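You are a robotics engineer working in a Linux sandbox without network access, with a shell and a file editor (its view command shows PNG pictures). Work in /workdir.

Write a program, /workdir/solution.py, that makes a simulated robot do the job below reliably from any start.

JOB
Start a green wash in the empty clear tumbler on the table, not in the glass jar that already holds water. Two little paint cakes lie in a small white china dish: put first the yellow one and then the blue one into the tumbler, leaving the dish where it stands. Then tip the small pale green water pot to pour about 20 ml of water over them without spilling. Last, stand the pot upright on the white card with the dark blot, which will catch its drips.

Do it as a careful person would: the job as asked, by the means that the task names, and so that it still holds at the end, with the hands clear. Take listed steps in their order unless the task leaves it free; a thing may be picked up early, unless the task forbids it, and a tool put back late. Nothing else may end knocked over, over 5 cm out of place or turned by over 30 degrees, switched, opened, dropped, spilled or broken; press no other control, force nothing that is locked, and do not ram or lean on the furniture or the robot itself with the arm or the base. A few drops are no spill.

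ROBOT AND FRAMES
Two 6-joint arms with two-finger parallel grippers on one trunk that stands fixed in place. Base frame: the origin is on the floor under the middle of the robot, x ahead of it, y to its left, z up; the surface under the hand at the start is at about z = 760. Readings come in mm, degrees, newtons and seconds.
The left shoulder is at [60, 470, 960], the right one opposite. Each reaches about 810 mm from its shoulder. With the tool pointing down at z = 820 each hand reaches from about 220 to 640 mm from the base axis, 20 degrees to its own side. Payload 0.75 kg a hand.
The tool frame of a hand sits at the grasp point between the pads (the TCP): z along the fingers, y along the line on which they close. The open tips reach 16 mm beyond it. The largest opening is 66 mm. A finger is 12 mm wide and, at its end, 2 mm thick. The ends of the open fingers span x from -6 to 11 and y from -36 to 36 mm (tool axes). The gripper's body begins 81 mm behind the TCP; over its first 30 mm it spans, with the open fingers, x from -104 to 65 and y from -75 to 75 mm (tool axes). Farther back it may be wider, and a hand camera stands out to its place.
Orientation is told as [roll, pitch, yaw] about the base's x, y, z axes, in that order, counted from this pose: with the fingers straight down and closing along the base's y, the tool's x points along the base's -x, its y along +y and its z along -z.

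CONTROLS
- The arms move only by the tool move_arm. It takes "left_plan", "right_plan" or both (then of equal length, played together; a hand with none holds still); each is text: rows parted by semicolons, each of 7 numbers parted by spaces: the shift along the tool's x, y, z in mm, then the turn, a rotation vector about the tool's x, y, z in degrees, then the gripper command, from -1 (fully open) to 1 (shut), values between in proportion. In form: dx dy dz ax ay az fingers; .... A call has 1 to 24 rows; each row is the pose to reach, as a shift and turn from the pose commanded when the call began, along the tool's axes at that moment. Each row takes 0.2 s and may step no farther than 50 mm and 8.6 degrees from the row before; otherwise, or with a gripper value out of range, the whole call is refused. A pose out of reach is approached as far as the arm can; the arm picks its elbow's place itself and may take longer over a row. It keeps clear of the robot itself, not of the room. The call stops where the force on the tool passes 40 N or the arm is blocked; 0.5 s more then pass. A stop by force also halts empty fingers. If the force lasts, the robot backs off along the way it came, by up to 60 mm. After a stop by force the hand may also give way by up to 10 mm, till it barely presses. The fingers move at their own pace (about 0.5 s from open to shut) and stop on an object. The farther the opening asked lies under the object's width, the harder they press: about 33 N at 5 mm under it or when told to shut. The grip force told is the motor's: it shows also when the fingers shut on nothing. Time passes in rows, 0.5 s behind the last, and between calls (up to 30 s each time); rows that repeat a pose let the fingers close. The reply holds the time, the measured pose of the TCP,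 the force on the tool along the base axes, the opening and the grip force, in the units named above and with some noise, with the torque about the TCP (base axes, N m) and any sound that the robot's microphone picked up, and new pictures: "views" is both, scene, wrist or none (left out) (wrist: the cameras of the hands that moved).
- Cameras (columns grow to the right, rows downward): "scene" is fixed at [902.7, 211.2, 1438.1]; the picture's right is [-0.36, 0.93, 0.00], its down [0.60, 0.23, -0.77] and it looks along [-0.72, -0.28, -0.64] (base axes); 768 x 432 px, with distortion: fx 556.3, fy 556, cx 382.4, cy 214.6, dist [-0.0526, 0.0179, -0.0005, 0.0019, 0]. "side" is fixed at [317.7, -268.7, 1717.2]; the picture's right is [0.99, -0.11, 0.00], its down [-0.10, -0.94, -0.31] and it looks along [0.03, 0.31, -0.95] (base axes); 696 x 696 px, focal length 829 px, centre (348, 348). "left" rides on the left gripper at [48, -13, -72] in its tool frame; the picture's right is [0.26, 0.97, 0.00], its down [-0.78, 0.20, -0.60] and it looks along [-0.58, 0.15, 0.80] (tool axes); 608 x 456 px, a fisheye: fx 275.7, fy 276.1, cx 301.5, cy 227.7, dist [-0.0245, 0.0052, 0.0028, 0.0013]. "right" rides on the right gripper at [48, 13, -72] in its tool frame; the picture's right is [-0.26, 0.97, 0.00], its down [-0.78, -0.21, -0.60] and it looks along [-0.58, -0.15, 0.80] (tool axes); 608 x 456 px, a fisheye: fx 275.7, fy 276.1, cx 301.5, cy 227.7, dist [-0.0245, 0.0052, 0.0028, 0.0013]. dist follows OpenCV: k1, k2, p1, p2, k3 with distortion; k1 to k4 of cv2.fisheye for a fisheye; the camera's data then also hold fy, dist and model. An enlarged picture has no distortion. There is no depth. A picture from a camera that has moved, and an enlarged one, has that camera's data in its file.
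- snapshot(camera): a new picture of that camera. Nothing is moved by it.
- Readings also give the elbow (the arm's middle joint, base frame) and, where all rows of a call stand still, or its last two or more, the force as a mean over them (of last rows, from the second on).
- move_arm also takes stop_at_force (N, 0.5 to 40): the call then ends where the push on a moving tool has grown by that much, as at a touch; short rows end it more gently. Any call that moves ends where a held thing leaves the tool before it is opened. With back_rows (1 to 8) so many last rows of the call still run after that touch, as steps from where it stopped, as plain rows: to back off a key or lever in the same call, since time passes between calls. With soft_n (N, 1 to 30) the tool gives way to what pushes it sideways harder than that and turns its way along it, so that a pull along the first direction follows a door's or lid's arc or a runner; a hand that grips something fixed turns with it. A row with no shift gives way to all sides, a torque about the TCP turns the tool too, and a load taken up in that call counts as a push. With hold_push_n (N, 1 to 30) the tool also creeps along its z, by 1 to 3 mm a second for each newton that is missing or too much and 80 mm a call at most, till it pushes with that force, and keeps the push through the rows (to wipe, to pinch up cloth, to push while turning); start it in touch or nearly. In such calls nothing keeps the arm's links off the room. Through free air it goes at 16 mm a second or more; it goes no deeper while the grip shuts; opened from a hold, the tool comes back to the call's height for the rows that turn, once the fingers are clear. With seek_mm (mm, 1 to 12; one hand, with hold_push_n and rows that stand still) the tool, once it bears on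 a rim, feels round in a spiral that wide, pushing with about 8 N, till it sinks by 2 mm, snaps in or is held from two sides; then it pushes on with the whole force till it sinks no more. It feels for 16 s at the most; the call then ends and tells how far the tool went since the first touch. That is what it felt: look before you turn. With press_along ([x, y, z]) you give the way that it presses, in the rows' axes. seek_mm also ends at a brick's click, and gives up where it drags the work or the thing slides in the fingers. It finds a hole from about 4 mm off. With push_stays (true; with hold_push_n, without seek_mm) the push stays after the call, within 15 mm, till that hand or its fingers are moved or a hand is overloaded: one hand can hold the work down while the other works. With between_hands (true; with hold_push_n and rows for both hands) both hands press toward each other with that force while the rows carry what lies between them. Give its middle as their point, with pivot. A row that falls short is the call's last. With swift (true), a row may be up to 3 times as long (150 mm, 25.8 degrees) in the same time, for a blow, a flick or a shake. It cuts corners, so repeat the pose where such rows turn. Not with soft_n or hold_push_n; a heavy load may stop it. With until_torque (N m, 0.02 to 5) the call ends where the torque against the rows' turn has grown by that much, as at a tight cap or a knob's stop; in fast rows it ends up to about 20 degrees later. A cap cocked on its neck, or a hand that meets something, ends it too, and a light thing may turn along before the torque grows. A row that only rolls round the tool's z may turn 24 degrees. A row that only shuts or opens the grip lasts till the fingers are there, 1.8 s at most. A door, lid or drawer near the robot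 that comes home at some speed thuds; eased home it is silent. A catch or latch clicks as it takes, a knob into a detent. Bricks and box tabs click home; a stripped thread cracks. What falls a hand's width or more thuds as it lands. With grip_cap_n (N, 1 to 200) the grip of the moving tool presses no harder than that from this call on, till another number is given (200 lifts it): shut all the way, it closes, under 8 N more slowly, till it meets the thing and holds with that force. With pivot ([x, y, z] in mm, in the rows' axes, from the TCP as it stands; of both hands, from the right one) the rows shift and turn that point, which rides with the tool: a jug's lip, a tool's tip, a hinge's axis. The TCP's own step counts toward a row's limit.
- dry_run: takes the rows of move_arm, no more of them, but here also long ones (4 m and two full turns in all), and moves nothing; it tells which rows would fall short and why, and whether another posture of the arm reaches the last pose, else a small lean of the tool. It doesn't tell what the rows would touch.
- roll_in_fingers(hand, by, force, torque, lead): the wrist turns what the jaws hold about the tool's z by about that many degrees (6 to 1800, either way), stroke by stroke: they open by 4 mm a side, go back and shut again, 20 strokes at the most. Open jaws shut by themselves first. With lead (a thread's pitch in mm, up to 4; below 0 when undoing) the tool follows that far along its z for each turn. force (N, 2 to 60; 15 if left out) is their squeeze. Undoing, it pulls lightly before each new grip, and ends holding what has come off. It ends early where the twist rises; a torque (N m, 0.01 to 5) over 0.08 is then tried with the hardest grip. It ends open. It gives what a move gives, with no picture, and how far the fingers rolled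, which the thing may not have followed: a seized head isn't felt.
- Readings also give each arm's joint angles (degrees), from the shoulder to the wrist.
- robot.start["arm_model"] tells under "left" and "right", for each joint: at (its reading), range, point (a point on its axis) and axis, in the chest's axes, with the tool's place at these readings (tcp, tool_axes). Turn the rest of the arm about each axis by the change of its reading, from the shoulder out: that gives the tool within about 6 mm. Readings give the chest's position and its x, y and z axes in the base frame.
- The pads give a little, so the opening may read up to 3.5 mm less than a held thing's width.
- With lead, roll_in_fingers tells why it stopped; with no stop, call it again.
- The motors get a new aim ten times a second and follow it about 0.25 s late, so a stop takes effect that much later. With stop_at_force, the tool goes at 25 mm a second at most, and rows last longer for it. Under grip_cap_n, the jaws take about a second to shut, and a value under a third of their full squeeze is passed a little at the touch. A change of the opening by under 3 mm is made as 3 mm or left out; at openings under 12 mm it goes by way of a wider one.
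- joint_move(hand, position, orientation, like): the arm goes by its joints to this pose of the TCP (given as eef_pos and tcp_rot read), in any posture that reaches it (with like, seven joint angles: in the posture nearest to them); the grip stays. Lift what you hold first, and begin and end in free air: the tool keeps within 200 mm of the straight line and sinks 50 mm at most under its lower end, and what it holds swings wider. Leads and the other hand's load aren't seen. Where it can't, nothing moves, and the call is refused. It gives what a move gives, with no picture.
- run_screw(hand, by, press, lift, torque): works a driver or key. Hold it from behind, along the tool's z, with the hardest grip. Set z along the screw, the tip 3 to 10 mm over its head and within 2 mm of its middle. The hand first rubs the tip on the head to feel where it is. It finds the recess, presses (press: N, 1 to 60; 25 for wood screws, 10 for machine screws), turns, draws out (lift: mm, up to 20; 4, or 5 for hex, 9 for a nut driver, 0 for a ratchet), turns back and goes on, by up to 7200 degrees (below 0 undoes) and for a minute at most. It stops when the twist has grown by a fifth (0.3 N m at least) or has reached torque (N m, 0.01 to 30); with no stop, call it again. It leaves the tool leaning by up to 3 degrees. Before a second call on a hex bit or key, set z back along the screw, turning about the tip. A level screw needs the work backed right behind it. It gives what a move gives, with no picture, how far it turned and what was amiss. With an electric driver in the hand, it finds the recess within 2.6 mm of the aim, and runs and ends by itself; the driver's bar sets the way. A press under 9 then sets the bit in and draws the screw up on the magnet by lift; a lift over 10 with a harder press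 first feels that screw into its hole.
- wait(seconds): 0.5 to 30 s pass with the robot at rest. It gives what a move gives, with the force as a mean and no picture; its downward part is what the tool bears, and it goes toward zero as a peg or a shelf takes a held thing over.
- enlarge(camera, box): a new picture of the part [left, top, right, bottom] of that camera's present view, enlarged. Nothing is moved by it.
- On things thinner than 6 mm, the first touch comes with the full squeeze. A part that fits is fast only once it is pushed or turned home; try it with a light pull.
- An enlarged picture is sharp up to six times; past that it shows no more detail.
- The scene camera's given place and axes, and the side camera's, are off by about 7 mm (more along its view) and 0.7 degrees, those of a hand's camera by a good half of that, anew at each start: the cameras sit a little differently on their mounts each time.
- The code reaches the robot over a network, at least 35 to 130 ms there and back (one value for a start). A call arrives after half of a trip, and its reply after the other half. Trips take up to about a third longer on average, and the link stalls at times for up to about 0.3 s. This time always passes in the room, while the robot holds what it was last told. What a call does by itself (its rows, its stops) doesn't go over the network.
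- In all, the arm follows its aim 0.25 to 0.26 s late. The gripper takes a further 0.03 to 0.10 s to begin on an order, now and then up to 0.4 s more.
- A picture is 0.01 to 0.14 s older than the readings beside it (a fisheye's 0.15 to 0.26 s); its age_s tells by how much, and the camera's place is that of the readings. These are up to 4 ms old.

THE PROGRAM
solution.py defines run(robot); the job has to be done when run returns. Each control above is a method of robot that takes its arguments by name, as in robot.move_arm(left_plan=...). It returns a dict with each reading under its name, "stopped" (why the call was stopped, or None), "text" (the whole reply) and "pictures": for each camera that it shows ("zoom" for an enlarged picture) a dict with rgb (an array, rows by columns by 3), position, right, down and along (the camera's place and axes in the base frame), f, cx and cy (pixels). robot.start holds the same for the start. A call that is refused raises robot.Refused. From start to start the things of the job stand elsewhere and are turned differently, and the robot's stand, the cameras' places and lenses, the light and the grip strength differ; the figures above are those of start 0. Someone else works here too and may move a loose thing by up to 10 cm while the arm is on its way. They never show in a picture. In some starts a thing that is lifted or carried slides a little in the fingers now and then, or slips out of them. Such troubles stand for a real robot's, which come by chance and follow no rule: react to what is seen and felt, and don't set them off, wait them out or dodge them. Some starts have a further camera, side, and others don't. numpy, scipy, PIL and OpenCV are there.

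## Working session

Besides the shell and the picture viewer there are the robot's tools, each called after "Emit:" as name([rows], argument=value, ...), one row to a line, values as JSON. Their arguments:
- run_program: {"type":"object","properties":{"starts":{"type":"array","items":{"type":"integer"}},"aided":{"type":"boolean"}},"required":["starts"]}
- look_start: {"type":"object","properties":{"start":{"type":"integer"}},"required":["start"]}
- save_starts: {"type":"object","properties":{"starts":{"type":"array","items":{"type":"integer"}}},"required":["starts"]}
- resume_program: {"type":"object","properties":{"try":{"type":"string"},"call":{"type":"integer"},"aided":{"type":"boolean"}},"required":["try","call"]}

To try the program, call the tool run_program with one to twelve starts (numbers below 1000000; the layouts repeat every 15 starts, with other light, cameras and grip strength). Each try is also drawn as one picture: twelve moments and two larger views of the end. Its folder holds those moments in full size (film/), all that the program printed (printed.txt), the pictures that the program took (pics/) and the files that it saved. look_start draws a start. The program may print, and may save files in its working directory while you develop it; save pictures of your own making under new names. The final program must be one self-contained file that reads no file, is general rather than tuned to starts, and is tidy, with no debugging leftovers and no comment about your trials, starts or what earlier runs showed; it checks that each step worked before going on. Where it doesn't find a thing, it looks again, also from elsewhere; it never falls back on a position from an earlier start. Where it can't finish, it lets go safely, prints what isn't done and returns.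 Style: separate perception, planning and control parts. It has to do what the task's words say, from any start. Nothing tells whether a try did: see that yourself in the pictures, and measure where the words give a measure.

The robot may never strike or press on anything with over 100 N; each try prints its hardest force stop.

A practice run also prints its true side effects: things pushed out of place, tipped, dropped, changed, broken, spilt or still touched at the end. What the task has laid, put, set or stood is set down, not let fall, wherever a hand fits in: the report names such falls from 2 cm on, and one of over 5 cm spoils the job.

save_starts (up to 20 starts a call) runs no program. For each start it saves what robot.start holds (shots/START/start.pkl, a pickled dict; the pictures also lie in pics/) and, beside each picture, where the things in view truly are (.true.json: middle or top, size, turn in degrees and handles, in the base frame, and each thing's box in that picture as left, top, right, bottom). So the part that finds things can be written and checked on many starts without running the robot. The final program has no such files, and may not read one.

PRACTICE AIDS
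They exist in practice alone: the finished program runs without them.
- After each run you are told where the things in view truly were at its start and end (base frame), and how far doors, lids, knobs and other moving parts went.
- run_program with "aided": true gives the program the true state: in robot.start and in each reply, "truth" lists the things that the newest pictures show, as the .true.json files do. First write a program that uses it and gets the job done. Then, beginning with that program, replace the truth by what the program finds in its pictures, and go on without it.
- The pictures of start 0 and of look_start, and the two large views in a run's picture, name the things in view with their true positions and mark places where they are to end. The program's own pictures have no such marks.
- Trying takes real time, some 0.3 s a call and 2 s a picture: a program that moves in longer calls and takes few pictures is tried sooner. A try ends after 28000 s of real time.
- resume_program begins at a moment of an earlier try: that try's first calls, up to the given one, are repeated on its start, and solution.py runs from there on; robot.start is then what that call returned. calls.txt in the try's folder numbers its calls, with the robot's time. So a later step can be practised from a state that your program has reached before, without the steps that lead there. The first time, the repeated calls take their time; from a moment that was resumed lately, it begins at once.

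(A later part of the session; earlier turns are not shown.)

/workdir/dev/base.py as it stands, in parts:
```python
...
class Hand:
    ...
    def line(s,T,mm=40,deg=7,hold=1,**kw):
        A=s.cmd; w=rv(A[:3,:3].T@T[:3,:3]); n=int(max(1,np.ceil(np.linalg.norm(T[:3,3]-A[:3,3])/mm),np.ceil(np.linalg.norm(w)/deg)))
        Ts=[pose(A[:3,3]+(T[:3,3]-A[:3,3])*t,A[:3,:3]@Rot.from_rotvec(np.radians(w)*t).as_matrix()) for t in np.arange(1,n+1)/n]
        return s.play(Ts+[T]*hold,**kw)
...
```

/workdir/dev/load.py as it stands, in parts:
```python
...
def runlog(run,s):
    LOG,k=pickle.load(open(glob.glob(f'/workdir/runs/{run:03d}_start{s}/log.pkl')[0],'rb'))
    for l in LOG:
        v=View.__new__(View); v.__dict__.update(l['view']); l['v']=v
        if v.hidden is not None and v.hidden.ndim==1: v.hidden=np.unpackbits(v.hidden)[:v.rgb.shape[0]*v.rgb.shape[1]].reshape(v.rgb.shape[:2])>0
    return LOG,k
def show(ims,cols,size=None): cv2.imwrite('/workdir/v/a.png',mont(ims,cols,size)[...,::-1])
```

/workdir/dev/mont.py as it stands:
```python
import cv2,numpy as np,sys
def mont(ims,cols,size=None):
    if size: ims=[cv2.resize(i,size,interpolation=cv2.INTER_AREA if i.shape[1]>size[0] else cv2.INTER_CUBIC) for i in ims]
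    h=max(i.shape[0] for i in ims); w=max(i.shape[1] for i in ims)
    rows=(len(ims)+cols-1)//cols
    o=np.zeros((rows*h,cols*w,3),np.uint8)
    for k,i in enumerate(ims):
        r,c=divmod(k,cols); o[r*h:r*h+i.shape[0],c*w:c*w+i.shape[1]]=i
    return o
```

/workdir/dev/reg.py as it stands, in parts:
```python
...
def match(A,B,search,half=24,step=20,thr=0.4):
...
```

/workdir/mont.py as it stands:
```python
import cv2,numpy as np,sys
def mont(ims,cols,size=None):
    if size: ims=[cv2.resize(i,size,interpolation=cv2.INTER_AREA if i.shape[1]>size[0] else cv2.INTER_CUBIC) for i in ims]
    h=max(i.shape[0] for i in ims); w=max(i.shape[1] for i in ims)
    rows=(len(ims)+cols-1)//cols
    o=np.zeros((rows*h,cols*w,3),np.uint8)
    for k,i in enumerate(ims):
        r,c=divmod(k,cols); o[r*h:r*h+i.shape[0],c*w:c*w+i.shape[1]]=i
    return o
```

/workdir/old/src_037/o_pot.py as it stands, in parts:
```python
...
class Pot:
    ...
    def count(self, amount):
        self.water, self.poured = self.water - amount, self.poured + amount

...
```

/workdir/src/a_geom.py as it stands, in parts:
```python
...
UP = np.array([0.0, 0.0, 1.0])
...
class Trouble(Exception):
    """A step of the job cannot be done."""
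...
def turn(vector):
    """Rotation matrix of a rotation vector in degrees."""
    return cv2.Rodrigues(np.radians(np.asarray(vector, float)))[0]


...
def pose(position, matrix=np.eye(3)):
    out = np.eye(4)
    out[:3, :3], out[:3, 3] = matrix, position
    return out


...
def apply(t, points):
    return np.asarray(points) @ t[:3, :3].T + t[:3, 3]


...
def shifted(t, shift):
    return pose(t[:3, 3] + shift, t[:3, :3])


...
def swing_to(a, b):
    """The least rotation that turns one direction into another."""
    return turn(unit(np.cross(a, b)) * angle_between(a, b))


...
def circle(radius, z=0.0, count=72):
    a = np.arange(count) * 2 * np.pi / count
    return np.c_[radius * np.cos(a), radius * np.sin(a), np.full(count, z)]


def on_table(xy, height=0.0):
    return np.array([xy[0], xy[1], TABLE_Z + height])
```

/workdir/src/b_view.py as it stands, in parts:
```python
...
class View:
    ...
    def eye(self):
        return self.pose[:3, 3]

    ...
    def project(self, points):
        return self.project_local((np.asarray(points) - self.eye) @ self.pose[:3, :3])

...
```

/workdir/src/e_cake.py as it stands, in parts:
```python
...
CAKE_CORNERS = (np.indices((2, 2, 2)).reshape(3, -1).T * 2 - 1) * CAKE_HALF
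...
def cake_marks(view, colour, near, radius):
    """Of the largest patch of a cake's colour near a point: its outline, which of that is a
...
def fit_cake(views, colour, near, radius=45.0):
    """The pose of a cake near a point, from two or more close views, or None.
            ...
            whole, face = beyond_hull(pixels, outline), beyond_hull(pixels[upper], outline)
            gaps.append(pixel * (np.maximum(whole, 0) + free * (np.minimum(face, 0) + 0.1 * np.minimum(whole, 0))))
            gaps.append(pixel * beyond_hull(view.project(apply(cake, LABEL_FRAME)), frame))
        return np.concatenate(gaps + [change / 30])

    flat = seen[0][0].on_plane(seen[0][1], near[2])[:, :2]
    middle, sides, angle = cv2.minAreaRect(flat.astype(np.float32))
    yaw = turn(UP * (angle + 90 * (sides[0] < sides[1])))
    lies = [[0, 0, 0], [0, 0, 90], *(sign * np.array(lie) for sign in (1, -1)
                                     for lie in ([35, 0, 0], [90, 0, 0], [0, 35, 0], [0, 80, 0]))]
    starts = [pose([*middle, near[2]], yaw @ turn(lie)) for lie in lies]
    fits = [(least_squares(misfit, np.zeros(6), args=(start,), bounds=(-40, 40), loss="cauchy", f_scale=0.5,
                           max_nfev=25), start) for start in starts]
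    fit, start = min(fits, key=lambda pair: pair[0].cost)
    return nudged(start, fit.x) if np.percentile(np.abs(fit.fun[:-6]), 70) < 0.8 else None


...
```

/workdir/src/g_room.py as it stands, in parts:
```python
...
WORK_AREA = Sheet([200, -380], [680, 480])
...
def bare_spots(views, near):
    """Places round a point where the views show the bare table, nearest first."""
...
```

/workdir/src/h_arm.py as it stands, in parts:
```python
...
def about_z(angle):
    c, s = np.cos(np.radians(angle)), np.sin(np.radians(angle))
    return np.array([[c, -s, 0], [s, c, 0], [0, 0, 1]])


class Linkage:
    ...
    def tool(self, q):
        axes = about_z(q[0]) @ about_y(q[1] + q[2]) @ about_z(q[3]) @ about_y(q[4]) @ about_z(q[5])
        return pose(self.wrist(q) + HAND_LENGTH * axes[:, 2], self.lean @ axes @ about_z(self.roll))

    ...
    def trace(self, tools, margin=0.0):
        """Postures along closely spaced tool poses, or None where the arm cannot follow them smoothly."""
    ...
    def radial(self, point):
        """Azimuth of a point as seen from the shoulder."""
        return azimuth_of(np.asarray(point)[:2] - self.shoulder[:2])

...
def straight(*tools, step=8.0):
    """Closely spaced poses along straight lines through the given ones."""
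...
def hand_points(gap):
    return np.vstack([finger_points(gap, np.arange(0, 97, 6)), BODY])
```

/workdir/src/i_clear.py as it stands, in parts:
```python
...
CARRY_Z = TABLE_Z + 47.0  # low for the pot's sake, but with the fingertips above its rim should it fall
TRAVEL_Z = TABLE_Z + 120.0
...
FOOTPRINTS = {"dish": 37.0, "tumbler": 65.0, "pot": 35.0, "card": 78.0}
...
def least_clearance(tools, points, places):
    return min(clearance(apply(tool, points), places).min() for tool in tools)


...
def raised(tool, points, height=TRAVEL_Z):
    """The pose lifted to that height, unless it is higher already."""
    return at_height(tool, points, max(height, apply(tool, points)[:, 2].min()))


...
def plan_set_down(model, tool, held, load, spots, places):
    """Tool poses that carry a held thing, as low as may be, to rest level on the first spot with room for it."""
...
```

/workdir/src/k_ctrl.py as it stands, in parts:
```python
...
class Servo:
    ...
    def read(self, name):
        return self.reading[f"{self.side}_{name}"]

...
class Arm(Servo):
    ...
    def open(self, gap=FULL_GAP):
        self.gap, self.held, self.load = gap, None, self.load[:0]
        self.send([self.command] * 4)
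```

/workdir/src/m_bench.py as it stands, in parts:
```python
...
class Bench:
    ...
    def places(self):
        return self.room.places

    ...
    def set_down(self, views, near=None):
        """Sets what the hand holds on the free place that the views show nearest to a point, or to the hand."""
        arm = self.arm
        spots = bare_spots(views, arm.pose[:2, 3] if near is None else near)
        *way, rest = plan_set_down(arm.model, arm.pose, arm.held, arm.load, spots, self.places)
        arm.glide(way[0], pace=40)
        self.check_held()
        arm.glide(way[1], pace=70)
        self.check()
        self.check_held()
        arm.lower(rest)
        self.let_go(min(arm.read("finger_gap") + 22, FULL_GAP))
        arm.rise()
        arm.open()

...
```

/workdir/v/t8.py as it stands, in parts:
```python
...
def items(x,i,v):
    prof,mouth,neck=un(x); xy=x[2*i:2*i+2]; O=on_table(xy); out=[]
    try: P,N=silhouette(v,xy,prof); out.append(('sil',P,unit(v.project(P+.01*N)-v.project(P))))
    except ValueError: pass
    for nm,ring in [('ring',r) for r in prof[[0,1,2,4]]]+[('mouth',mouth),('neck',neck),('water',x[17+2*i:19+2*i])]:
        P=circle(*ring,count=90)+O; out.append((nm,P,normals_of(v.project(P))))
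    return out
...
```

```bash
cd /workdir && cat dev/dbg.py | head -120; python3 - <<'E'
import sys; sys.path.insert(0,'dev')
from load import *
L,k=runlog(45,26)
for i,l in enumerate(L[:70]): print(i,{a:b for a,b in l.items() if a not in('view','v')} if 0 else (l.get('tag'),l.get('zoom'),l.get('call'),l['v'].rgb.shape), end=' | ')
E
```

```text
import pickle,time,traceback
np.set_printoptions(suppress=True,precision=2,linewidth=200)
LOG=[];MOVES=[];NOTES=[];STAGE=['']
def keep(tag,view,**k):
    d=dict(view.__dict__); d['hidden']=None if view.hidden is None else np.packbits(view.hidden); LOG.append(dict(tag=tag,view=d,stage=STAGE[0],n=len(MOVES),**k))
def say(*a): NOTES.append(f'[{len(MOVES)}/{len(LOG)}] '+' '.join(str(np.round(x,2)) if isinstance(x,(float,np.floating,np.ndarray)) else str(x) for x in a))
def wrap(owner,name,after):
    g=globals(); f=getattr(owner,name) if owner else g[name]
    def w(*a,**k):
        r=f(*a,**k); after(r,*a,**k); return r
    setattr(owner,name,w) if owner else g.__setitem__(name,w)
_send=Servo.send
def _logged(self,commands,**o):
    b=self.joints; c0=self.command.copy(); t0=self.reading['clock']; r=_send(self,commands,**o)
    MOVES.append(dict(side=self.side,stage=STAGE[0],before=b,c0=c0,cmds=np.array(commands),after=self.joints,t0=t0,t=self.reading['clock'],stopped=self.reading['stopped'],F=self.read('wrist_force'),gap=self.read('finger_gap'),pose=self.pose,text=self.reading['text'],truth=self.reading.get('truth')))
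    if self.reading['stopped']: say('STOP',self.reading['stopped'])
    for line in self.reading['text'].split('\n'):
        if 'sound' in line or 'hear' in line: say('SOUND',line[:150])
    return r
Servo.send=_logged
wrap(Arm,'look',lambda r,a:(keep('look',r,side=a.side,located=a.located,tool=a.pose,truth=a.reading.get('truth')),a.table is not None and not a.located and say('NOT LOCATED',getattr(r,'info',0))))
wrap(Arm,'enlarge',lambda r,a,*x:keep('zoom',r,side=a.side))
wrap(Room,'fixed_views',lambda r,*x:[keep('fixed',v) for v in r])
wrap(Room,'find',lambda r,room,*v:say('find',r,room.places))
wrap(Room,'rescale',lambda r,room,v,rad:say('rescale',rad))
wrap(Arm,'shut',lambda r,a,f:say('shut',r,'tips',apply(a.pose,TIP_MIDDLE)))
wrap(Arm,'open',lambda r,a,*g:say('open',a.read('finger_gap'),'tips',apply(a.pose,TIP_MIDDLE)))
wrap(Arm,'glide',lambda r,a,*t,**k:say('glide',apply(t[-1],TIP_MIDDLE),'miss',apply(a.pose,TIP_MIDDLE)-apply(t[-1],TIP_MIDDLE),pose_gap(a.pose,t[-1])[1],'F',a.read('wrist_force')))
wrap(None,'fit_rim',lambda r,v,e,*x:say('rim',e.__name__,*r))
wrap(None,'fit_card',lambda r,*x:say('card',*r))
wrap(None,'fit_pot',lambda r,v,g,**k:say('pot',r[0][:3,3],'tilt',tilt_of(r[0]),'sup',r[1],'from guess',(inverse(g)@r[0])[:3,3],angle_between(g[:3,2],r[0][:3,2])))
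wrap(None,'water_left',lambda r,v,p:say('level',r,getattr(v,'info',0)))
wrap(None,'fit_cake',lambda r,v,c,*x:say('cake',c,None if r is None else f'{r[:3,3]} long {r[:3,0]} up {r[:3,2]}',getattr(v[0],'info',0)))
wrap(None,'paint_within',lambda r,v,c,*x:say('paint',c,r))
wrap(None,'plan_cake_grip',lambda r,*x:say('plan grip',apply(r[0],TIP_MIDDLE),'x',r[0][:3,0],'z',r[0][:3,2],r[1]))
wrap(None,'plan_release',lambda r,*x:say('plan release',apply(r,TIP_MIDDLE),'x',r[:3,0],'z',r[:3,2]))
wrap(Bench,'recover',lambda r,*x:say('RECOVERED'))
_att=Bench.attempt
def _attempt(self,step):
    STAGE[0]=step.__name__; say('=====',STAGE[0],'clock',self.arm.reading['clock'],'cpu',time.process_time()); return _att(self,step)
Bench.attempt=_attempt
wrap(None,'plan_set_down',lambda r,*x:say('plan set down',*[apply(t,TIP_MIDDLE) for t in r]))
wrap(None,'cake_spots',lambda r,v,c,n:say('spots',c,r))
wrap(Pot,'tip',lambda r,p,st,e:say('tip',st,'to',e,'got',tilt_of(p.bench.arm.pose@p.bench.arm.held),'lip',lip_of(p.bench.arm.pose@p.bench.arm.held)[0],'clock',p.bench.arm.reading['clock']))
wrap(Pot,'gauge',lambda r,p:p.poured and say('POURED',p.poured,'fill',p.fill,'tilt',p.steepest,'hb',p.held_back))
_ref=Room.refresh
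def _refresh(self,views):
    b=dict(self.places); _ref(self,views)
    for n in b:
        if np.any(b[n]!=self.places[n]): say('MOVED',n,b[n],self.places[n])
Room.refresh=_refresh
_init=Trouble.__init__
def _ti(self,*a): _init(self,*a); say('TROUBLE',*a)
Trouble.__init__=_ti
def dump(**k):
    pickle.dump((LOG,dict(k,moves=MOVES)),open('log.pkl','wb')); open('notes.txt','w').write('\n'.join(NOTES)+'\n')
_run=run
def run(robot):
    try: _run(robot)
    finally: dump()
0 ('look', None, None, (456, 608, 3)) | 1 ('look', None, None, (456, 608, 3)) | 2 ('look', None, None, (456, 608, 3)) | 3 ('look', None, None, (456, 608, 3)) | 4 ('look', None, None, (456, 608, 3)) | 5 ('zoom', None, None, (608, 608, 3)) | 6 ('look', None, None, (456, 608, 3)) | 7 ('zoom', None, None, (608, 608, 3)) | 8 ('look', None, None, (456, 608, 3)) | 9 ('fixed', None, None, (432, 768, 3)) | 10 ('zoom', None, None, (608, 608, 3)) | 11 ('look', None, None, (456, 608, 3)) | 12 ('look', None, None, (456, 608, 3)) | 13 ('zoom', None, None, (608, 608, 3)) | 14 ('look', None, None, (456, 608, 3)) | 15 ('zoom', None, None, (608, 608, 3)) | 16 ('look', None, None, (456, 608, 3)) | 17 ('fixed', None, None, (432, 768, 3)) | 18 ('zoom', None, None, (608, 608, 3)) | 19 ('look', None, None, (456, 608, 3)) | 20 ('look', None, None, (456, 608, 3)) | 21 ('zoom', None, None, (608, 608, 3)) | 22 ('look', None, None, (456, 608, 3)) | 23 ('fixed', None, None, (432, 768, 3)) | 24 ('look', None, None, (456, 608, 3)) | 25 ('look', None, None, (456, 608, 3)) | 26 ('zoom', None, None, (608, 608, 3)) | 27 ('look', None, None, (456, 608, 3)) | 28 ('fixed', None, None, (432, 768, 3)) | 29 ('look', None, None, (456, 608, 3)) | 30 ('zoom', None, None, (608, 608, 3)) | 31 ('look', None, None, (456, 608, 3)) | 32 ('fixed', None, None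, (432, 768, 3)) | 33 ('zoom', None, None, (608, 608, 3)) | 34 ('look', None, None, (456, 608, 3)) | 35 ('look', None, None, (456, 608, 3)) | 36 ('zoom', None, None, (608, 608, 3)) | 37 ('look', None, None, (456, 608, 3)) | 38 ('fixed', None, None, (432, 768, 3)) | 39 ('look', None, None, (456, 608, 3)) | 40 ('zoom', None, None, (608, 608, 3)) | 41 ('look', None, None, (456, 608, 3)) | 42 ('fixed', None, None, (432, 768, 3)) | 43 ('zoom', None, None, (608, 608, 3)) | 44 ('look', None, None, (456, 608, 3)) | 45 ('look', None, None, (456, 608, 3)) | 46 ('zoom', None, None, (608, 608, 3)) | 47 ('look', None, None, (456, 608, 3)) | 48 ('fixed', None, None, (432, 768, 3)) | 49 ('look', None, None, (456, 608, 3)) | 50 ('zoom', None, None, (608, 608, 3)) | 51 ('look', None, None, (456, 608, 3)) | 52 ('fixed', None, None, (432, 768, 3)) | 53 ('zoom', None, None, (608, 608, 3)) | 54 ('look', None, None, (456, 608, 3)) | 55 ('look', None, None, (456, 608, 3)) | 56 ('zoom', None, None, (608, 608, 3)) | 57 ('look', None, None, (456, 608, 3)) | 58 ('fixed', None, None, (432, 768, 3)) | 59 ('look', None, None, (456, 608, 3)) | 60 ('zoom', None, None, (608, 608, 3)) | 61 ('look', None, None, (456, 608, 3)) | 62 ('fixed', None, None, (432, 768, 3)) | 63 ('zoom', None, None, (608, 608, 3)) | 64 ('look', None, None, (456, 608, 3)) | 65 ('look', None, None, (456, 608, 3)) | 66 ('zoom', None, None, (608, 608, 3)) | 67 ('look', None, None, (456, 608, 3)) | 68 ('fixed', None, None, (432, 768, 3)) | 69 ('look', None, None, (456, 608, 3)) | 
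```

```bash
cd /workdir && cat > v/t60.py <<'E'
import sys; sys.path.insert(0,'dev')
from load import *
L,k=runlog(45,26)
ims=[]
for ids in ([30,33,36],[60,63,66]):
    vs=[L[i]['v'] for i in ids]
    near=np.array([475.5,151.5,772.])
    c2=fit_cake(vs[:2],'blue',near); c3=fit_cake(vs,'blue',near)
    print(c2[:3,3],c3[:3,3])
    for v in vs:
        im=v.rgb.copy()
        o,free,fr=cake_marks(v,'blue',near,45)
        for p in o: cv2.circle(im,tuple(p.astype(int)),1,(255,255,0),-1)
        for p in fr: cv2.circle(im,tuple(p.astype(int)),1,(255,0,255),-1)
        for c,col in ((c2,(0,255,0)),(c3,(255,0,0))):
            px=v.project(apply(c,CAKE_CORNERS))
            for a in range(8):
                for b in range(a):
                    if bin(a^b).count('1')==1: cv2.line(im,tuple(px[a].astype(int)),tuple(px[b].astype(int)),col,1)
        ims.append(im)
show(ims,3,(500,500))
E
python3 v/t60.py
```

```text
[475.04 166.52 778.88] [471.34 166.45 786.06]
[474.77 166.14 779.31] [474.94 166.15 779.01]
```

View /workdir/v/a.png

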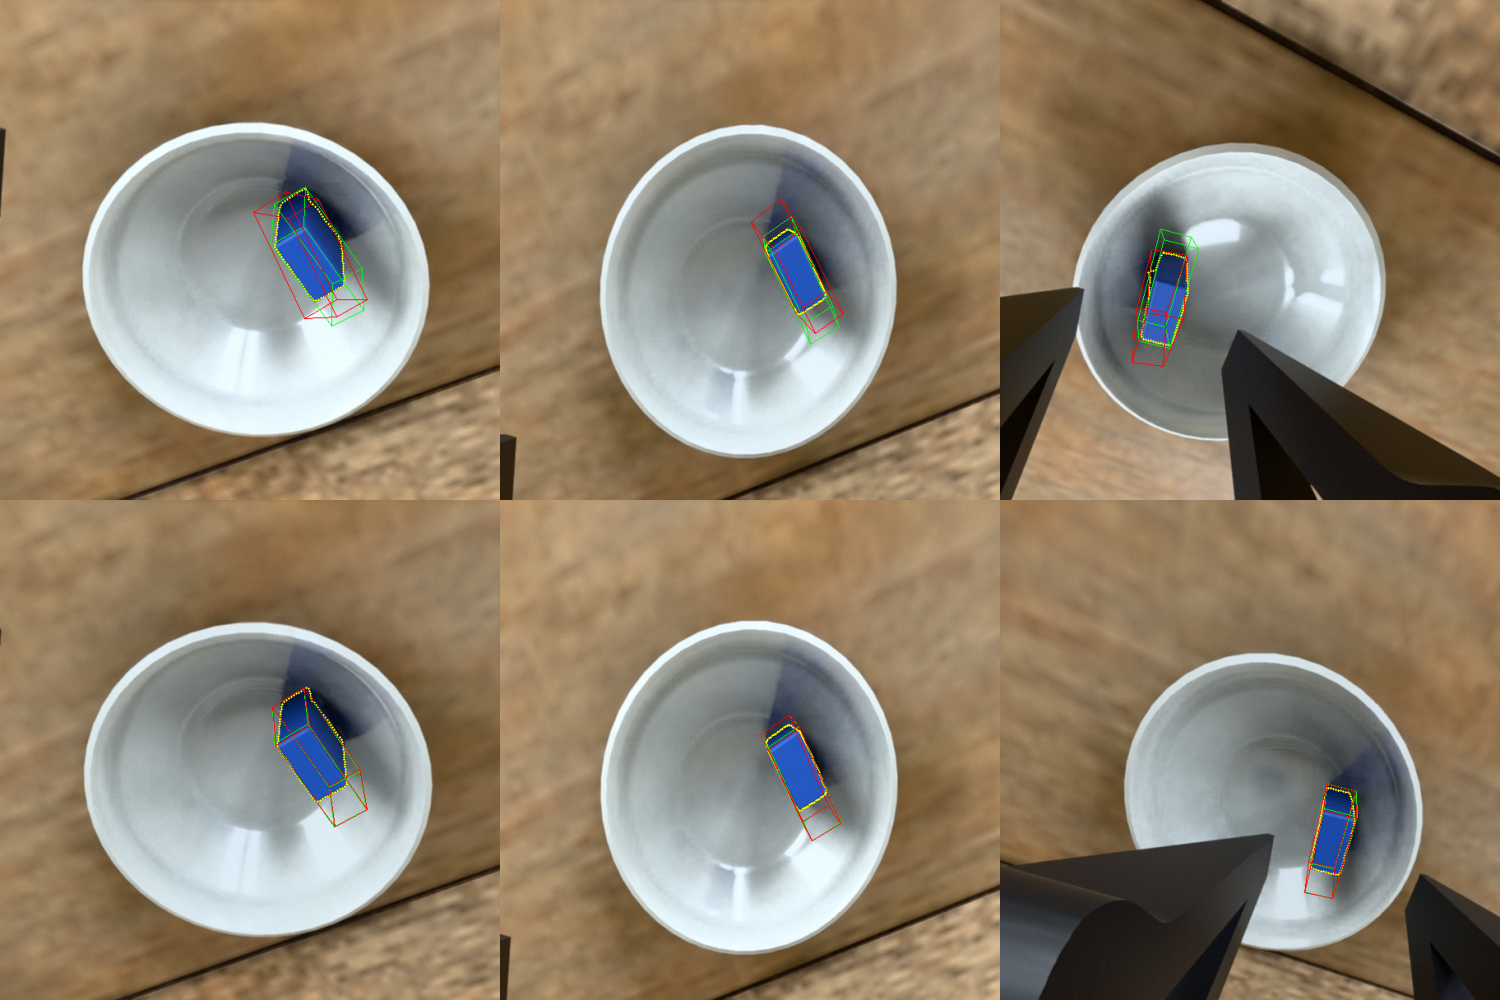

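```bash
cd /workdir && python3 - <<'E'
import re
p='src/e_cake.py'; s=open(p).read()
old=s[s.index("    lies = [[0, 0, 0]"):s.index("    fits = [(least_squares(misfit")]
new='''    lies = [np.eye(3), about_z(90), *(turn(np.multiply(sign, lie)) for sign in (1, -1)
                                      for lie in ([35, 0, 0], [90, 0, 0], [0, 35, 0], [0, 80, 0]))]
    lies += [about_z(90) @ turn([0, tilt, 0]) for tilt in (80, -80)]
    starts = [pose([*middle, near[2]], yaw @ lie) for lie in lies]
'''
open(p,'w').write(s.replace(old,new))
E
grep -n "def about_z" -A3 src/a_geom.py; grep -n "def turn" -A3 src/a_geom.py; python3 v/t60.py
```

```text
47:def turn(vector):
48-    """Rotation matrix of a rotation vector in degrees."""
49-    return cv2.Rodrigues(np.radians(np.asarray(vector, float)))[0]
50-
--
52:def turn_of(matrix):
53-    """Rotation vector in degrees of a rotation matrix."""
54-    return np.degrees(Rotation.from_matrix(matrix).as_rotvec())
55-
[472.   165.45 776.14] [472.17 166.17 775.17]
[471.73 165.44 776.37] [471.83 165.52 776.1 ]
```

View /workdir/v/a.png

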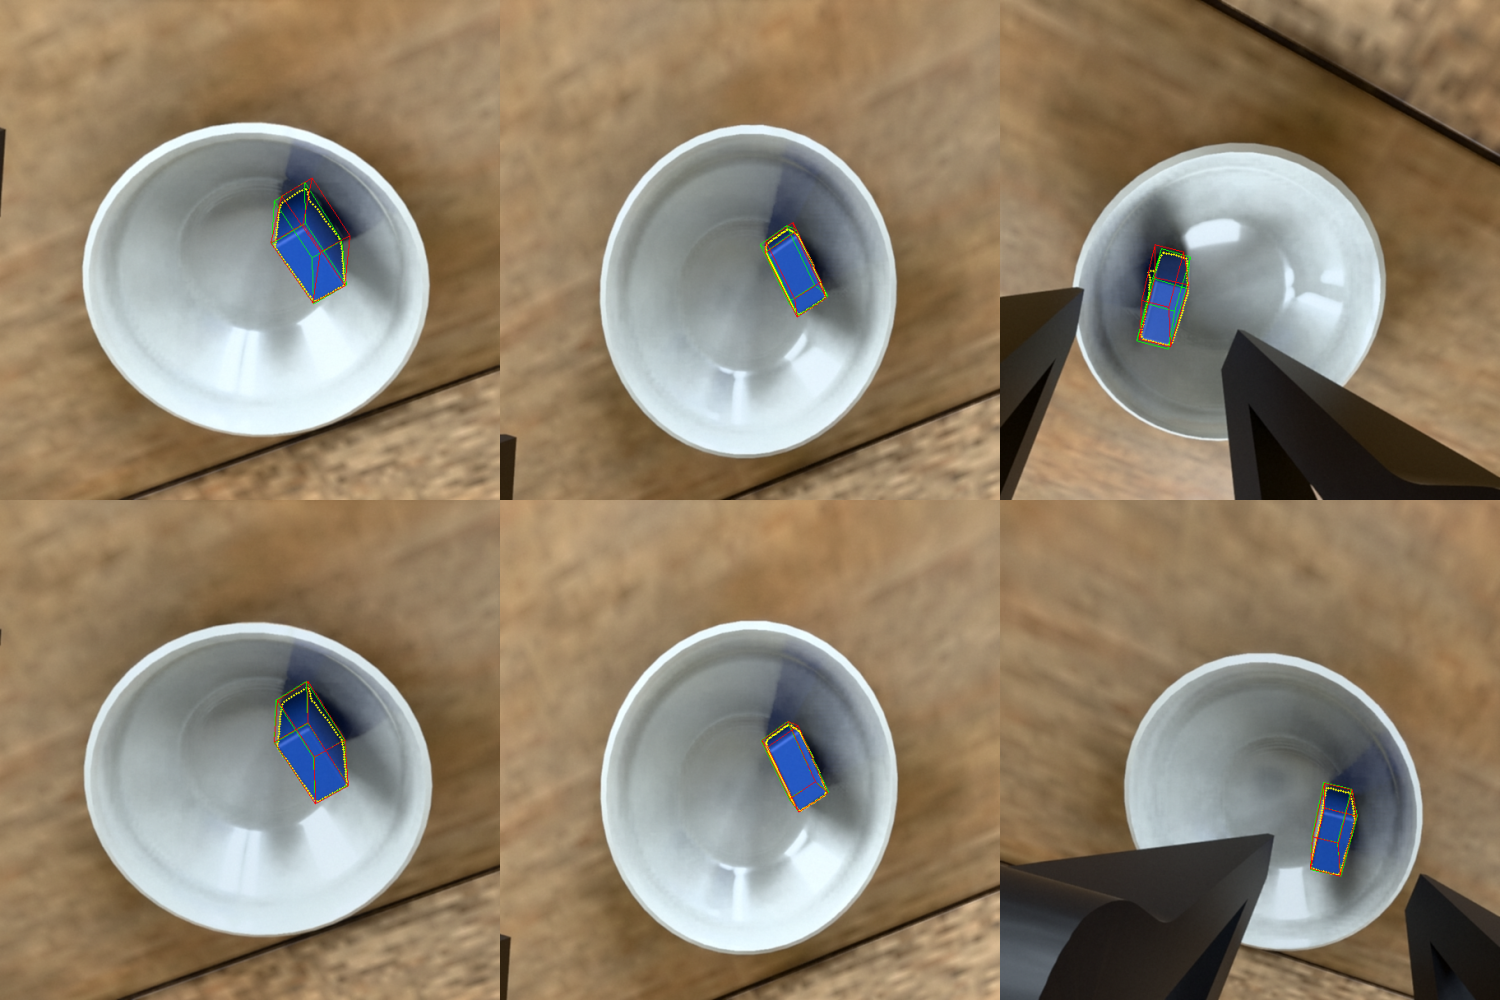

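```bash
cd /workdir && cat > v/t61.py <<'E'
import sys,re; sys.path.insert(0,'dev')
from load import *
new=fit_cake
g=dict(globals()); exec(open('old/src_045/e_cake.py').read(),g); old=g['fit_cake']
n=0
for d in sorted(glob.glob(f'runs/0{sys.argv[1]}_start*')):
    run,s=int(d[5:8]),int(d.split('start')[1])
    L,k=runlog(run,s); three=False; dish=None
    for line in open(d+'/notes.txt'):
        if 'plan grip' in line: three=True
        if 'shut' in line or 'TROUBLE' in line: three=False
        m=re.match(r'\[\d+/(\d+)\] cake (\w+) \[([^\]]*)\]',line)
        if not m: continue
        zs=[l['v'] for l in L[:int(m[1])] if l['tag']=='zoom'][-(3 if three else 2):]
        at=np.array(m[3].split(),float); near=np.r_[at[:2],772 if at[2]>766.5 else 765]
        a,b=old(zs,m[2],near),new(zs,m[2],near); n+=1
        if (a is None)!=(b is None) or (a is not None and np.linalg.norm(a[:3,3]-b[:3,3])>0.05):
            print(d,line[:60].strip(),None if a is None else a[:3,3],None if b is None else (b[:3,3],b[:3,0]),flush=True)
print('n',n)
E
(timeout 560 python3 v/t61.py 41 > v/t61a.txt 2>&1 &  timeout 560 python3 v/t61.py 45 > v/t61b.txt 2>&1; wait); cat v/t61a.txt v/t61b.txt
```

```text
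n 98
runs/045_start26 [37/19] cake blue [466.32 172.94 780.95] long [ 0.55  0.46 - [466.32 172.94 780.96] (array([466.52, 171.98, 781.1 ]), array([-0.02,  0.6 ,  0.8 ]))
runs/045_start26 [41/22] cake blue [466.31 172.97 781.  ] long [ 0.55  0.47 - [466.3  172.97 781.04] (array([466.5 , 171.98, 781.26]), array([-0.02,  0.58,  0.81]))
runs/045_start26 [66/34] cake blue [475.04 166.52 778.88] long [ 0.98  0.16 - [475.04 166.53 778.88] (array([472.  , 165.45, 776.14]), array([-0.02,  0.03,  1.  ]))
runs/045_start26 [71/37] cake blue [471.34 166.45 786.07] long [0.81 0.12 0.5 [471.35 166.45 786.09] (array([472.17, 166.17, 775.17]), array([ 0.  ,  0.07, -1.  ]))
runs/045_start26 [85/44] cake blue [474.47 166.62 780.55] long [ 0.98  0.15 - [474.48 166.62 780.55] (array([471.47, 165.48, 777.48]), array([-0.01,  0.03,  1.  ]))
runs/045_start26 [90/47] cake blue [470.42 165.33 782.59] long [0.81 0.14 0.5 [470.42 165.33 782.59] (array([471.93, 166.3 , 775.6 ]), array([-0.  ,  0.08, -1.  ]))
runs/045_start26 [104/54] cake blue [474.66 166.35 779.76] long [ 0.98  0.15 [474.55 166.72 779.66] (array([471.64, 165.66, 776.69]), array([-0.02,  0.02,  1.  ]))
runs/045_start26 [108/57] cake blue [471.04 165.47 783.2 ] long [0.86 0.11 0. [475.14 166.36 778.69] (array([471.93, 165.62, 776.11]), array([-0.03,  0.01,  1.  ]))
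runs/045_start26 [124/64] cake blue [474.77 166.14 779.31] long [ 0.98  0.14 [474.78 166.14 779.3 ] (array([471.83, 165.47, 776.33]), array([-0.03,  0.02,  1.  ]))
runs/045_start26 [128/67] cake blue [474.94 166.15 779.01] long [ 0.98  0.15 [469.82 164.96 782.52] (array([471.83, 165.52, 776.09]), array([-0.03,  0.02,  1.  ]))
n 86
```

```bash
cd /workdir && cat src/i_clear.py src/g_room.py; grep -v glide runs/045_start28/notes.txt | sed -n '/===== pour/,$p' | cut -c1-170 | head -60
```

```text
# ======================================================================================
# Planning: room to move
# ======================================================================================

PLATFORM_FRONT, PLATFORM_TOP = 190.0, 850.0
CARRY_Z = TABLE_Z + 47.0  # low for the pot's sake, but with the fingertips above its rim should it fall
TRAVEL_Z = TABLE_Z + 120.0
TUMBLER_INSIDE = np.array([[32.3, 11.0], [37.2, 92.0]])
TUMBLER_OUTSIDE = np.array([[34.5, 0.0], [39.7, 92.0]])
FOOTPRINTS = {"dish": 37.0, "tumbler": 65.0, "pot": 35.0, "card": 78.0}
DISH_OUTLINE = np.array([[20, 0], [34, 15], [37, 24.6], [35.2, 24.6], [32, 16], [18, 4]])


class Solid:
    """Signed distance from an upright round thing, given by its outline of (radius, height) pairs."""

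    STEP, BELOW = 0.25, 10.0

    def __init__(self, outline):
        closed = np.vstack([[0, outline[0, 1]], outline, [0, outline[-1, 1]]])
        mask = cv2.fillPoly(np.zeros((900, 600), np.uint8), [self._cells(closed).astype(np.int32)], 1)
        inside, outside = (cv2.distanceTransform(m, cv2.DIST_L2, cv2.DIST_MASK_PRECISE) for m in (mask, 1 - mask))
        self.field = (outside - inside) * self.STEP

    def _cells(self, pairs):
        return np.clip(np.round((pairs + [0, self.BELOW]) / self.STEP), 0, [599, 899]).astype(int)

    def distance(self, xy, points):
        local = points - on_table(xy)
        cells = self._cells(np.stack([np.hypot(local[..., 0], local[..., 1]), local[..., 2]], -1))
        return self.field[cells[..., 1], cells[..., 0]]


SOLIDS = {"dish": Solid(DISH_OUTLINE), "tumbler": Solid(TUMBLER_OUTSIDE), "pot": Solid(POT_OUTSIDE)}


def without(places, name):
    return {other: xy for other, xy in places.items() if other != name}


def clearance(points, places):
    """Distance of each point from the table, the robot's platform and the things at their places."""
    platform = np.hypot(np.maximum(points[..., 0] - PLATFORM_FRONT, 0), np.maximum(points[..., 2] - PLATFORM_TOP, 0))
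    things = [SOLIDS[name].distance(xy, points) for name, xy in places.items() if name in SOLIDS]
    return np.min([points[..., 2] - TABLE_Z, platform, *things], axis=0)


def least_clearance(tools, points, places):
    return min(clearance(apply(tool, points), places).min() for tool in tools)


def cake_distance(cake, points):
    beyond = np.abs(apply(inverse(cake), points)) - CAKE_HALF
    return np.linalg.norm(np.maximum(beyond, 0), axis=-1) + np.minimum(beyond.max(-1), 0)


def at_height(tool, points, height):
    """The pose lifted or lowered till the lowest of the points that ride on it is at the height."""
    return shifted(tool, UP * (height - apply(tool, points)[:, 2].min()))


def raised(tool, points, height=TRAVEL_Z):
    """The pose lifted to that height, unless it is higher already."""
    return at_height(tool, points, max(height, apply(tool, points)[:, 2].min()))


def overhead(model, tips, spin=0.0):
    """The posture with the fingertips at a point and the tool as steep as the arm's reach allows."""
    for slant in range(0, 51, 5):
        q = model.joints(tool_at(tips, slanted(model.radial(tips), slant, spin)), margin=6)
        if q is not None:
            return q
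    raise Trouble("a place to look from is out of reach")


def route(model, start, goal, points):
    """Postures from start to goal, arched so that the points sink under neither end's nor the travel height."""
    part = np.linspace(0, 1, 21)[:, None]
    for arch in range(0, 30, 2):
        path = start + part * (goal - start) - arch * np.sin(np.pi * part) * np.eye(6)[1]
        lowest = [apply(model.tool(q), points)[:, 2].min() for q in path]
        if min(lowest) > min(lowest[0], lowest[-1], TRAVEL_Z) - 4:
            return path
    raise Trouble("no way was found that stays above the things on the table")


def plan_set_down(model, tool, held, load, spots, places):
    """Tool poses that carry a held thing, as low as may be, to rest level on the first spot with room for it."""
    points = np.vstack([hand_points(np.ptp(load[:, 1]) + 24), load])
    level = swing_to(tool[:3, :3] @ held[:3, 2], UP) @ tool[:3, :3]
    for xy in spots:
        axes = about_z(model.radial(xy) - model.radial(tool[:3, 3])) @ level
        at = load @ axes.T
        size = np.linalg.norm(at[:, :2] - at[:, :2].mean(0), axis=1).max()
        if any(np.linalg.norm(xy - place) < FOOTPRINTS[name] + size + 22 for name, place in places.items()):
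            continue
        rest = pose(on_table(xy) - [*at[:, :2].mean(0), at[:, 2].min()], axes)
        for height in (CARRY_Z, TRAVEL_Z):
            way = [raised(tool, points, height), raised(rest, points, height), rest]
            if (model.trace(straight(*way), margin=3) is not None
                    and least_clearance(straight(*way[:2], shifted(rest, UP * 14)), points, places) > 10):
                return way
    raise Trouble("there is no free place within reach")


# ======================================================================================
# Perception: keeping track of the table
# ======================================================================================

WORK_AREA = Sheet([200, -380], [680, 480])
Finder = collections.namedtuple("Finder", "score least play")
FINDERS = {"dish": Finder(dish_score, 0.6, 7.0), "tumbler": Finder(tumbler_score, 0.22, 7.0),
           "pot": Finder(pot_score, 0.4, 7.0), "card": Finder(card_score, 0.5, 25.0)}
FARTHEST_SHIFT = 130.0


class Room:
    """What is known of the table: its map, the fixed cameras' true poses and the places of the things."""

    def __init__(self, robot, by_hand):
        self.robot = robot
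        fixed = {name: self.snapshot(name) for name in ("scene", "side") if name in robot.start["pictures"]}
        self.table, self.first_views = map_table(list(fixed.values()), by_hand)
        self.cameras = {name: view.pose for name, view in fixed.items() if view in self.first_views}
        self.places = {}
        self.scaled = False

    def snapshot(self, name):
        view = View(self.robot.snapshot(camera=name)["pictures"][name])
        view.balance()
        return view

    def fixed_views(self):
        views = [self.snapshot(name) for name in self.cameras]
        for view, camera in zip(views, self.cameras.values()):
            view.pose = camera
        return views

    def find(self, views, names):
        """Looks for things wherever they are. Returns the names of those that the views don't show."""
        missing = []
        for name in names:
            score, least, _ = FINDERS[name]
            values, shares = score_maps(views, score, WORK_AREA)
            weights = ramp(shares, 0.5, 0.9)
            mean = np.sum(values * weights, axis=0) / (weights.sum(0) + 0.3)
            if mean.max() > least:
                self.places[name] = WORK_AREA.peak(mean)
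            else:
                missing.append(name)
        return missing

    def sight(self, name, views):
        """Where near its known place the views show a thing (or None), and whether it has surely been moved."""
        score, least, play = FINDERS[name]
        sheet = Sheet(self.places[name] - 180, self.places[name] + 180)
        away = sheet.away(self.places[name])
        values, shares = score_maps(views, score, sheet)
        best = np.max(values * ramp(shares, 0.5, 0.9), axis=0) * (away < FARTHEST_SHIFT)
        if best.max() < least:
            return None, False
        there = np.max((values * (shares > 0.25))[:, away < play])
        return sheet.peak(best), best.max() > max(least + 0.12, there / 0.6)

    def refresh(self, views):
        """Follows things that no view shows in their old places and some view clearly shows nearby."""
        for name in self.places:
            xy, moved = self.sight(name, views)
            if moved:
                self.places[name] = xy

    def rescale(self, view, radius):
        """Sets the map's scale by the dish, which the view shows with this radius."""
        height = view.eye[2] - TABLE_Z
        factor = height / (radius / DISH_RADIUS * (height - DISH_HEIGHT) + DISH_HEIGHT)
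        if abs(factor - 1) < 0.025:
            middle = self.places["dish"]
            self.table.rescale(middle, factor)
            self.places = {name: middle + factor * (xy - middle) for name, xy in self.places.items()}
            self.cameras = {name: shifted(camera, (factor - 1) * (camera[:3, 3] - on_table(middle)))
                            for name, camera in self.cameras.items()}
        self.scaled = True


def cake_spots(views, colour, near):
    """Places within reach of a fall from near a point that may be a cake, nearest first."""
    sheet = Sheet(near - 280, near + 280)
    best = best_scores(views, lambda view, sheet: cake_score(colour, view, sheet), sheet)
    spots = []
    while best.max() > 0.3:
        spots.append(sheet.peak(best))
        best[sheet.away(spots[-1]) < 25] = 0
    return sorted(spots, key=lambda xy: np.linalg.norm(xy - near))


def bare_spots(views, near):
    """Places round a point where the views show the bare table, nearest first."""
    sheet = Sheet(near - 180, near + 180)
    bare = best_scores(views, bare_score, sheet) > 0.93
    spots = sheet.xy[::10, ::10][(bare & (sheet.xy[..., 0] > WORK_AREA.low[0] + 120))[::10, ::10]]
    return sorted(spots, key=lambda xy: np.linalg.norm(xy - near))


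[94/43] ===== pour clock 235.9 cpu 79.72
[97/46] pot [490.64 -85.34 760.  ] tilt 0.0 sup 0.96 from guess [ 0.61 -0.21  0.  ] 0.0
[97/46] level 34.81 0
[100/49] pot [490.68 -85.64 760.  ] tilt 0.0 sup 0.98 from guess [ 0.04 -0.31  0.  ] 0.0
[102/51] pot [490.49 -85.87 760.  ] tilt 0.0 sup 0.98 from guess [-0.19 -0.23  0.  ] 0.0
[106/51] shut 46.0 tips [490.88 -76.05 776.89]
[108/54] pot [488.02 -83.69 803.33] tilt 5.9 sup 0.77 from guess [ 0.48  1.39 -2.  ] 5.83
[109/54] INJECT drop at [477.25 -48.54 826.02]
[113/56] TROUBLE the pot has slipped from the fingers
[115/56] open 18.0 tips [456.15   1.1  825.49]
[117/56] open 66.0 tips [453.82  -9.17 886.96]
[117/56] RECOVERED
[120/58] MOVED pot [452.58 -10.08] [476.58 -58.08]
[120/59] pot [473.75 -58.9  760.  ] tilt 0.0 sup 0.89 from guess [-2.83 -0.82  0.  ] 0.0
[123/62] pot [473.91 -59.13 760.  ] tilt 0.0 sup 0.97 from guess [ 0.16 -0.23  0.  ] 0.0
[125/64] pot [473.74 -59.41 760.  ] tilt 0.0 sup 0.99 from guess [-0.17 -0.28  0.  ] 0.0
[127/64] shut 46.2 tips [475.87 -49.65 777.28]
[128/64] STOP stopped in row 7 (right hand): the held thing left the tool; the commanded pose is now the measured one
[128/64] TROUBLE the right arm was stopped: stopped in row 7 (right hand): the held thing left the tool; the commanded pose is now the measured one
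[130/64] open 18.0 tips [476.13 -49.06 823.76]
[132/64] open 66.0 tips [475.39 -61.68 880.43]
[132/64] RECOVERED
[135/67] pot [479.06 -54.47 760.  ] tilt 0.0 sup 0.91 from guess [4.84 4.35 0.  ] 0.0
[138/70] pot [479.04 -54.76 760.  ] tilt 0.0 sup 0.97 from guess [-0.02 -0.29  0.  ] 0.0
[140/72] pot [478.96 -54.98 760.  ] tilt 0.0 sup 0.97 from guess [-0.08 -0.22  0.  ] 0.0
[143/72] shut 46.0 tips [480.04 -44.42 777.93]
[145/75] pot [475.95 -55.29 802.56] tilt 0.71 sup 0.85 from guess [-1.83  0.56 -0.93] 0.59
[147/78] pot [461.16 -10.3  804.89] tilt 3.56 sup 0.8 from guess [ 1.02 -0.08 -0.83] 3.59
[148/78] tip (np.float64(76.48853383498104), -1, 0.08) to 0 got 0.06 lip [480.78  -2.93 903.36] clock 386.5
[149/79] rim dark_line [473.8   67.31] 38.87 0.69
[149/80] pot [461.87 -13.47 848.56] tilt 0.42 sup 0.81 from guess [0.59 0.24 0.27] 0.67
[150/80] tip (np.float64(76.48853383498104), -1, 0.08) to 41.44 got 41.48 lip [461.62  64.37 898.28] clock 394.4
[151/81] rim dark_line [474.3   67.82] 38.7 1.0
[151/82] pot [512.25  82.29 868.8 ] tilt 40.88 sup 0.81 from guess [ 0.03 -1.23 -2.52] 2.37
[151/82] TROUBLE the pot has turned too far in the fingers
[152/82] tip (np.float64(76.48853383498104), -1, 0.08) to 0 got 0.23 lip [452.88   5.63 905.74] clock 402.4
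[153/82] RECOVERED
[154/85] pot [460.47 -13.45 850.01] tilt 0.66 sup 0.87 from guess [0.58 0.64 0.07] 0.21
[154/85] plan set down [465.    -2.58 870.58] [453.59 -38.   827.43] [453.59 -38.   780.43]
[161/86] open 65.8 tips [454.39 -36.51 782.99]
[163/86] open 65.8 tips [456.2  -35.34 884.19]
[163/86] TROUBLE the tumbler is out of reach with this grip
[165/86] open 65.8 tips [456.39 -35.12 884.61]
[165/86] RECOVERED
[168/89] pot [449.43 -45.07 760.  ] tilt 0.0 sup 0.9 from guess [-1.46  3.25  0.  ] 0.0
[171/92] pot [449.58 -45.53 760.  ] tilt 0.0 sup 0.98 from guess [ 0.15 -0.46  0.  ] 0.0
[173/94] pot [449.44 -45.49 760.  ] tilt 0.0 sup 0.96 from guess [-0.15  0.04  0.  ] 0.0
[177/94] shut 46.4 tips [450.14 -35.49 775.96]
[179/97] pot [447.26 -44.62 804.21] tilt 0.68 sup 0.88 from guess [-0.91 -0.12 -0.61] 0.64
[181/100] pot [459.83 -12.57 805.7 ] tilt 0.44 sup 0.91 from guess [0.41 0.05 0.37] 0.25
[182/100] tip (np.float64(76.46656455445603), -1, 0.08) to 0 got 0.55 lip [479.34   3.38 902.93] clock 476.7
[183/101] rim dark_line [473.81  67.33] 38.82 0.71
[183/102] pot [462.99 -10.92 847.9 ] tilt 0.68 sup 0.9 from guess [-0.23 -0.01 -0.31] 0.04
[184/102] tip (np.float64(76.46656455445603), -1, 0.08) to 41.44 got 41.43 lip [460.85  64.58 897.59] clock 484.4
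[185/103] rim dark_line [474.2  67.9] 38.71 1.0
[185/104] pot [511.    79.34 871.16] tilt 41.62 sup 0.8 from guess [ 0.04 -0.48  0.21] 0.15
[186/104] tip (np.float64(76.46656455445603), -1, 0.08) to 76.36 got 76.08 lip [463.85  57.71 872.98] clock 492.0
[187/106] pot [503.34 100.64 880.69] tilt 76.51 sup 0.88 from guess [-0.03  0.17  0.02] 0.35
[189/106] tip (np.float64(76.46656455445603), -1, 0.08) to 0 got 0.14 lip [444.93  -0.24 907.51] clock 506.8
[190/108] pot [462.48 -11.19 852.2 ] tilt 0.73 sup 0.93 from guess [ 0.22 -0.06  0.31] 0.28
```

```bash
cd /workdir && python3 - <<'E'
p='src/i_clear.py'; s=open(p).read()
old=s[s.index("def plan_set_down"):s.index('    raise Trouble("there is no free place within reach")')]
new='''def plan_set_down(model, tool, held, load, spots, near, places):
    """Tool poses that carry a held thing, as low as may be, to rest level on one of the spots near a point."""
    points = np.vstack([hand_points(np.ptp(load[:, 1]) + 24), load])
    level = swing_to(tool[:3, :3] @ held[:3, 2], UP) @ tool[:3, :3]
    options = itertools.product(spots, (CARRY_Z, TRAVEL_Z))
    for xy, height in sorted(options, key=lambda option: np.linalg.norm(option[0] - near) + option[1]):
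        axes = about_z(model.radial(xy) - model.radial(tool[:3, 3])) @ level
        at = load @ axes.T
        size = np.linalg.norm(at[:, :2] - at[:, :2].mean(0), axis=1).max()
        if any(np.linalg.norm(xy - place) < FOOTPRINTS[name] + size + 22 for name, place in places.items()):
            continue
        rest = pose(on_table(xy) - [*at[:, :2].mean(0), at[:, 2].min()], axes)
        way = [raised(tool, points, height), raised(rest, points, height), rest]
        if (model.trace(straight(*way), margin=3) is not None
                and least_clearance(straight(*way[:2], shifted(rest, UP * 14)), points, places) > 10):
            return way
'''
open(p,'w').write(s.replace(old,new))
p='src/g_room.py'; s=open(p).read()
s=s.replace('''"""Places round a point where the views show the bare table, nearest first."""''','''"""Places round a point where the views show the bare table."""''')
s=s.replace('''    spots = sheet.xy[::10, ::10][(bare & (sheet.xy[..., 0] > WORK_AREA.low[0] + 120))[::10, ::10]]
    return sorted(spots, key=lambda xy: np.linalg.norm(xy - near))
''','''    return sheet.xy[::10, ::10][(bare & (sheet.xy[..., 0] > WORK_AREA.low[0] + 120))[::10, ::10]]
''')
open(p,'w').write(s)
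p='src/m_bench.py'; s=open(p).read()
s=s.replace('''        """Sets what the hand holds on the free place that the views show nearest to a point, or to the hand."""
        arm = self.arm
        spots = bare_spots(views, arm.pose[:2, 3] if near is None else near)
        *way, rest = plan_set_down(arm.model, arm.pose, arm.held, arm.load, spots, self.places)
''','''        """Sets what the hand holds on a free place that the views show near a point, or near the hand."""
        arm = self.arm
        near = arm.pose[:2, 3] if near is None else near
        *way, rest = plan_set_down(arm.model, arm.pose, arm.held, arm.load, bare_spots(views, near), near, self.places)
''')
open(p,'w').write(s)
E
awk 'length>120' src/*.py; grep -h "plan set down" runs/04[15]_start*/notes.txt runs/038_start*/notes.txt | awk '{ $1=""; print }' | grep -E "(88|89)[0-9]\.[0-9]+ *\]" ; grep -lE "plan set down.*(88|89)[0-9]\.[0-9]+ *\]" runs/04[15]_start*/notes.txt runs/038_start*/notes.txt
```

```text
 plan set down [ 548.5 -120.05 897.05] [369.37 10.86 896.88] [369.37 10.86 776.88]
 plan set down [ 549.12 -108.8 897.67] [369.32 9.78 897.5 ] [369.32 9.78 777.5 ]
 plan set down [452.11 63.11 897.49] [394.17 -69.45 897.43] [394.17 -69.45 777.43]
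runs/045_start26/notes.txt
```

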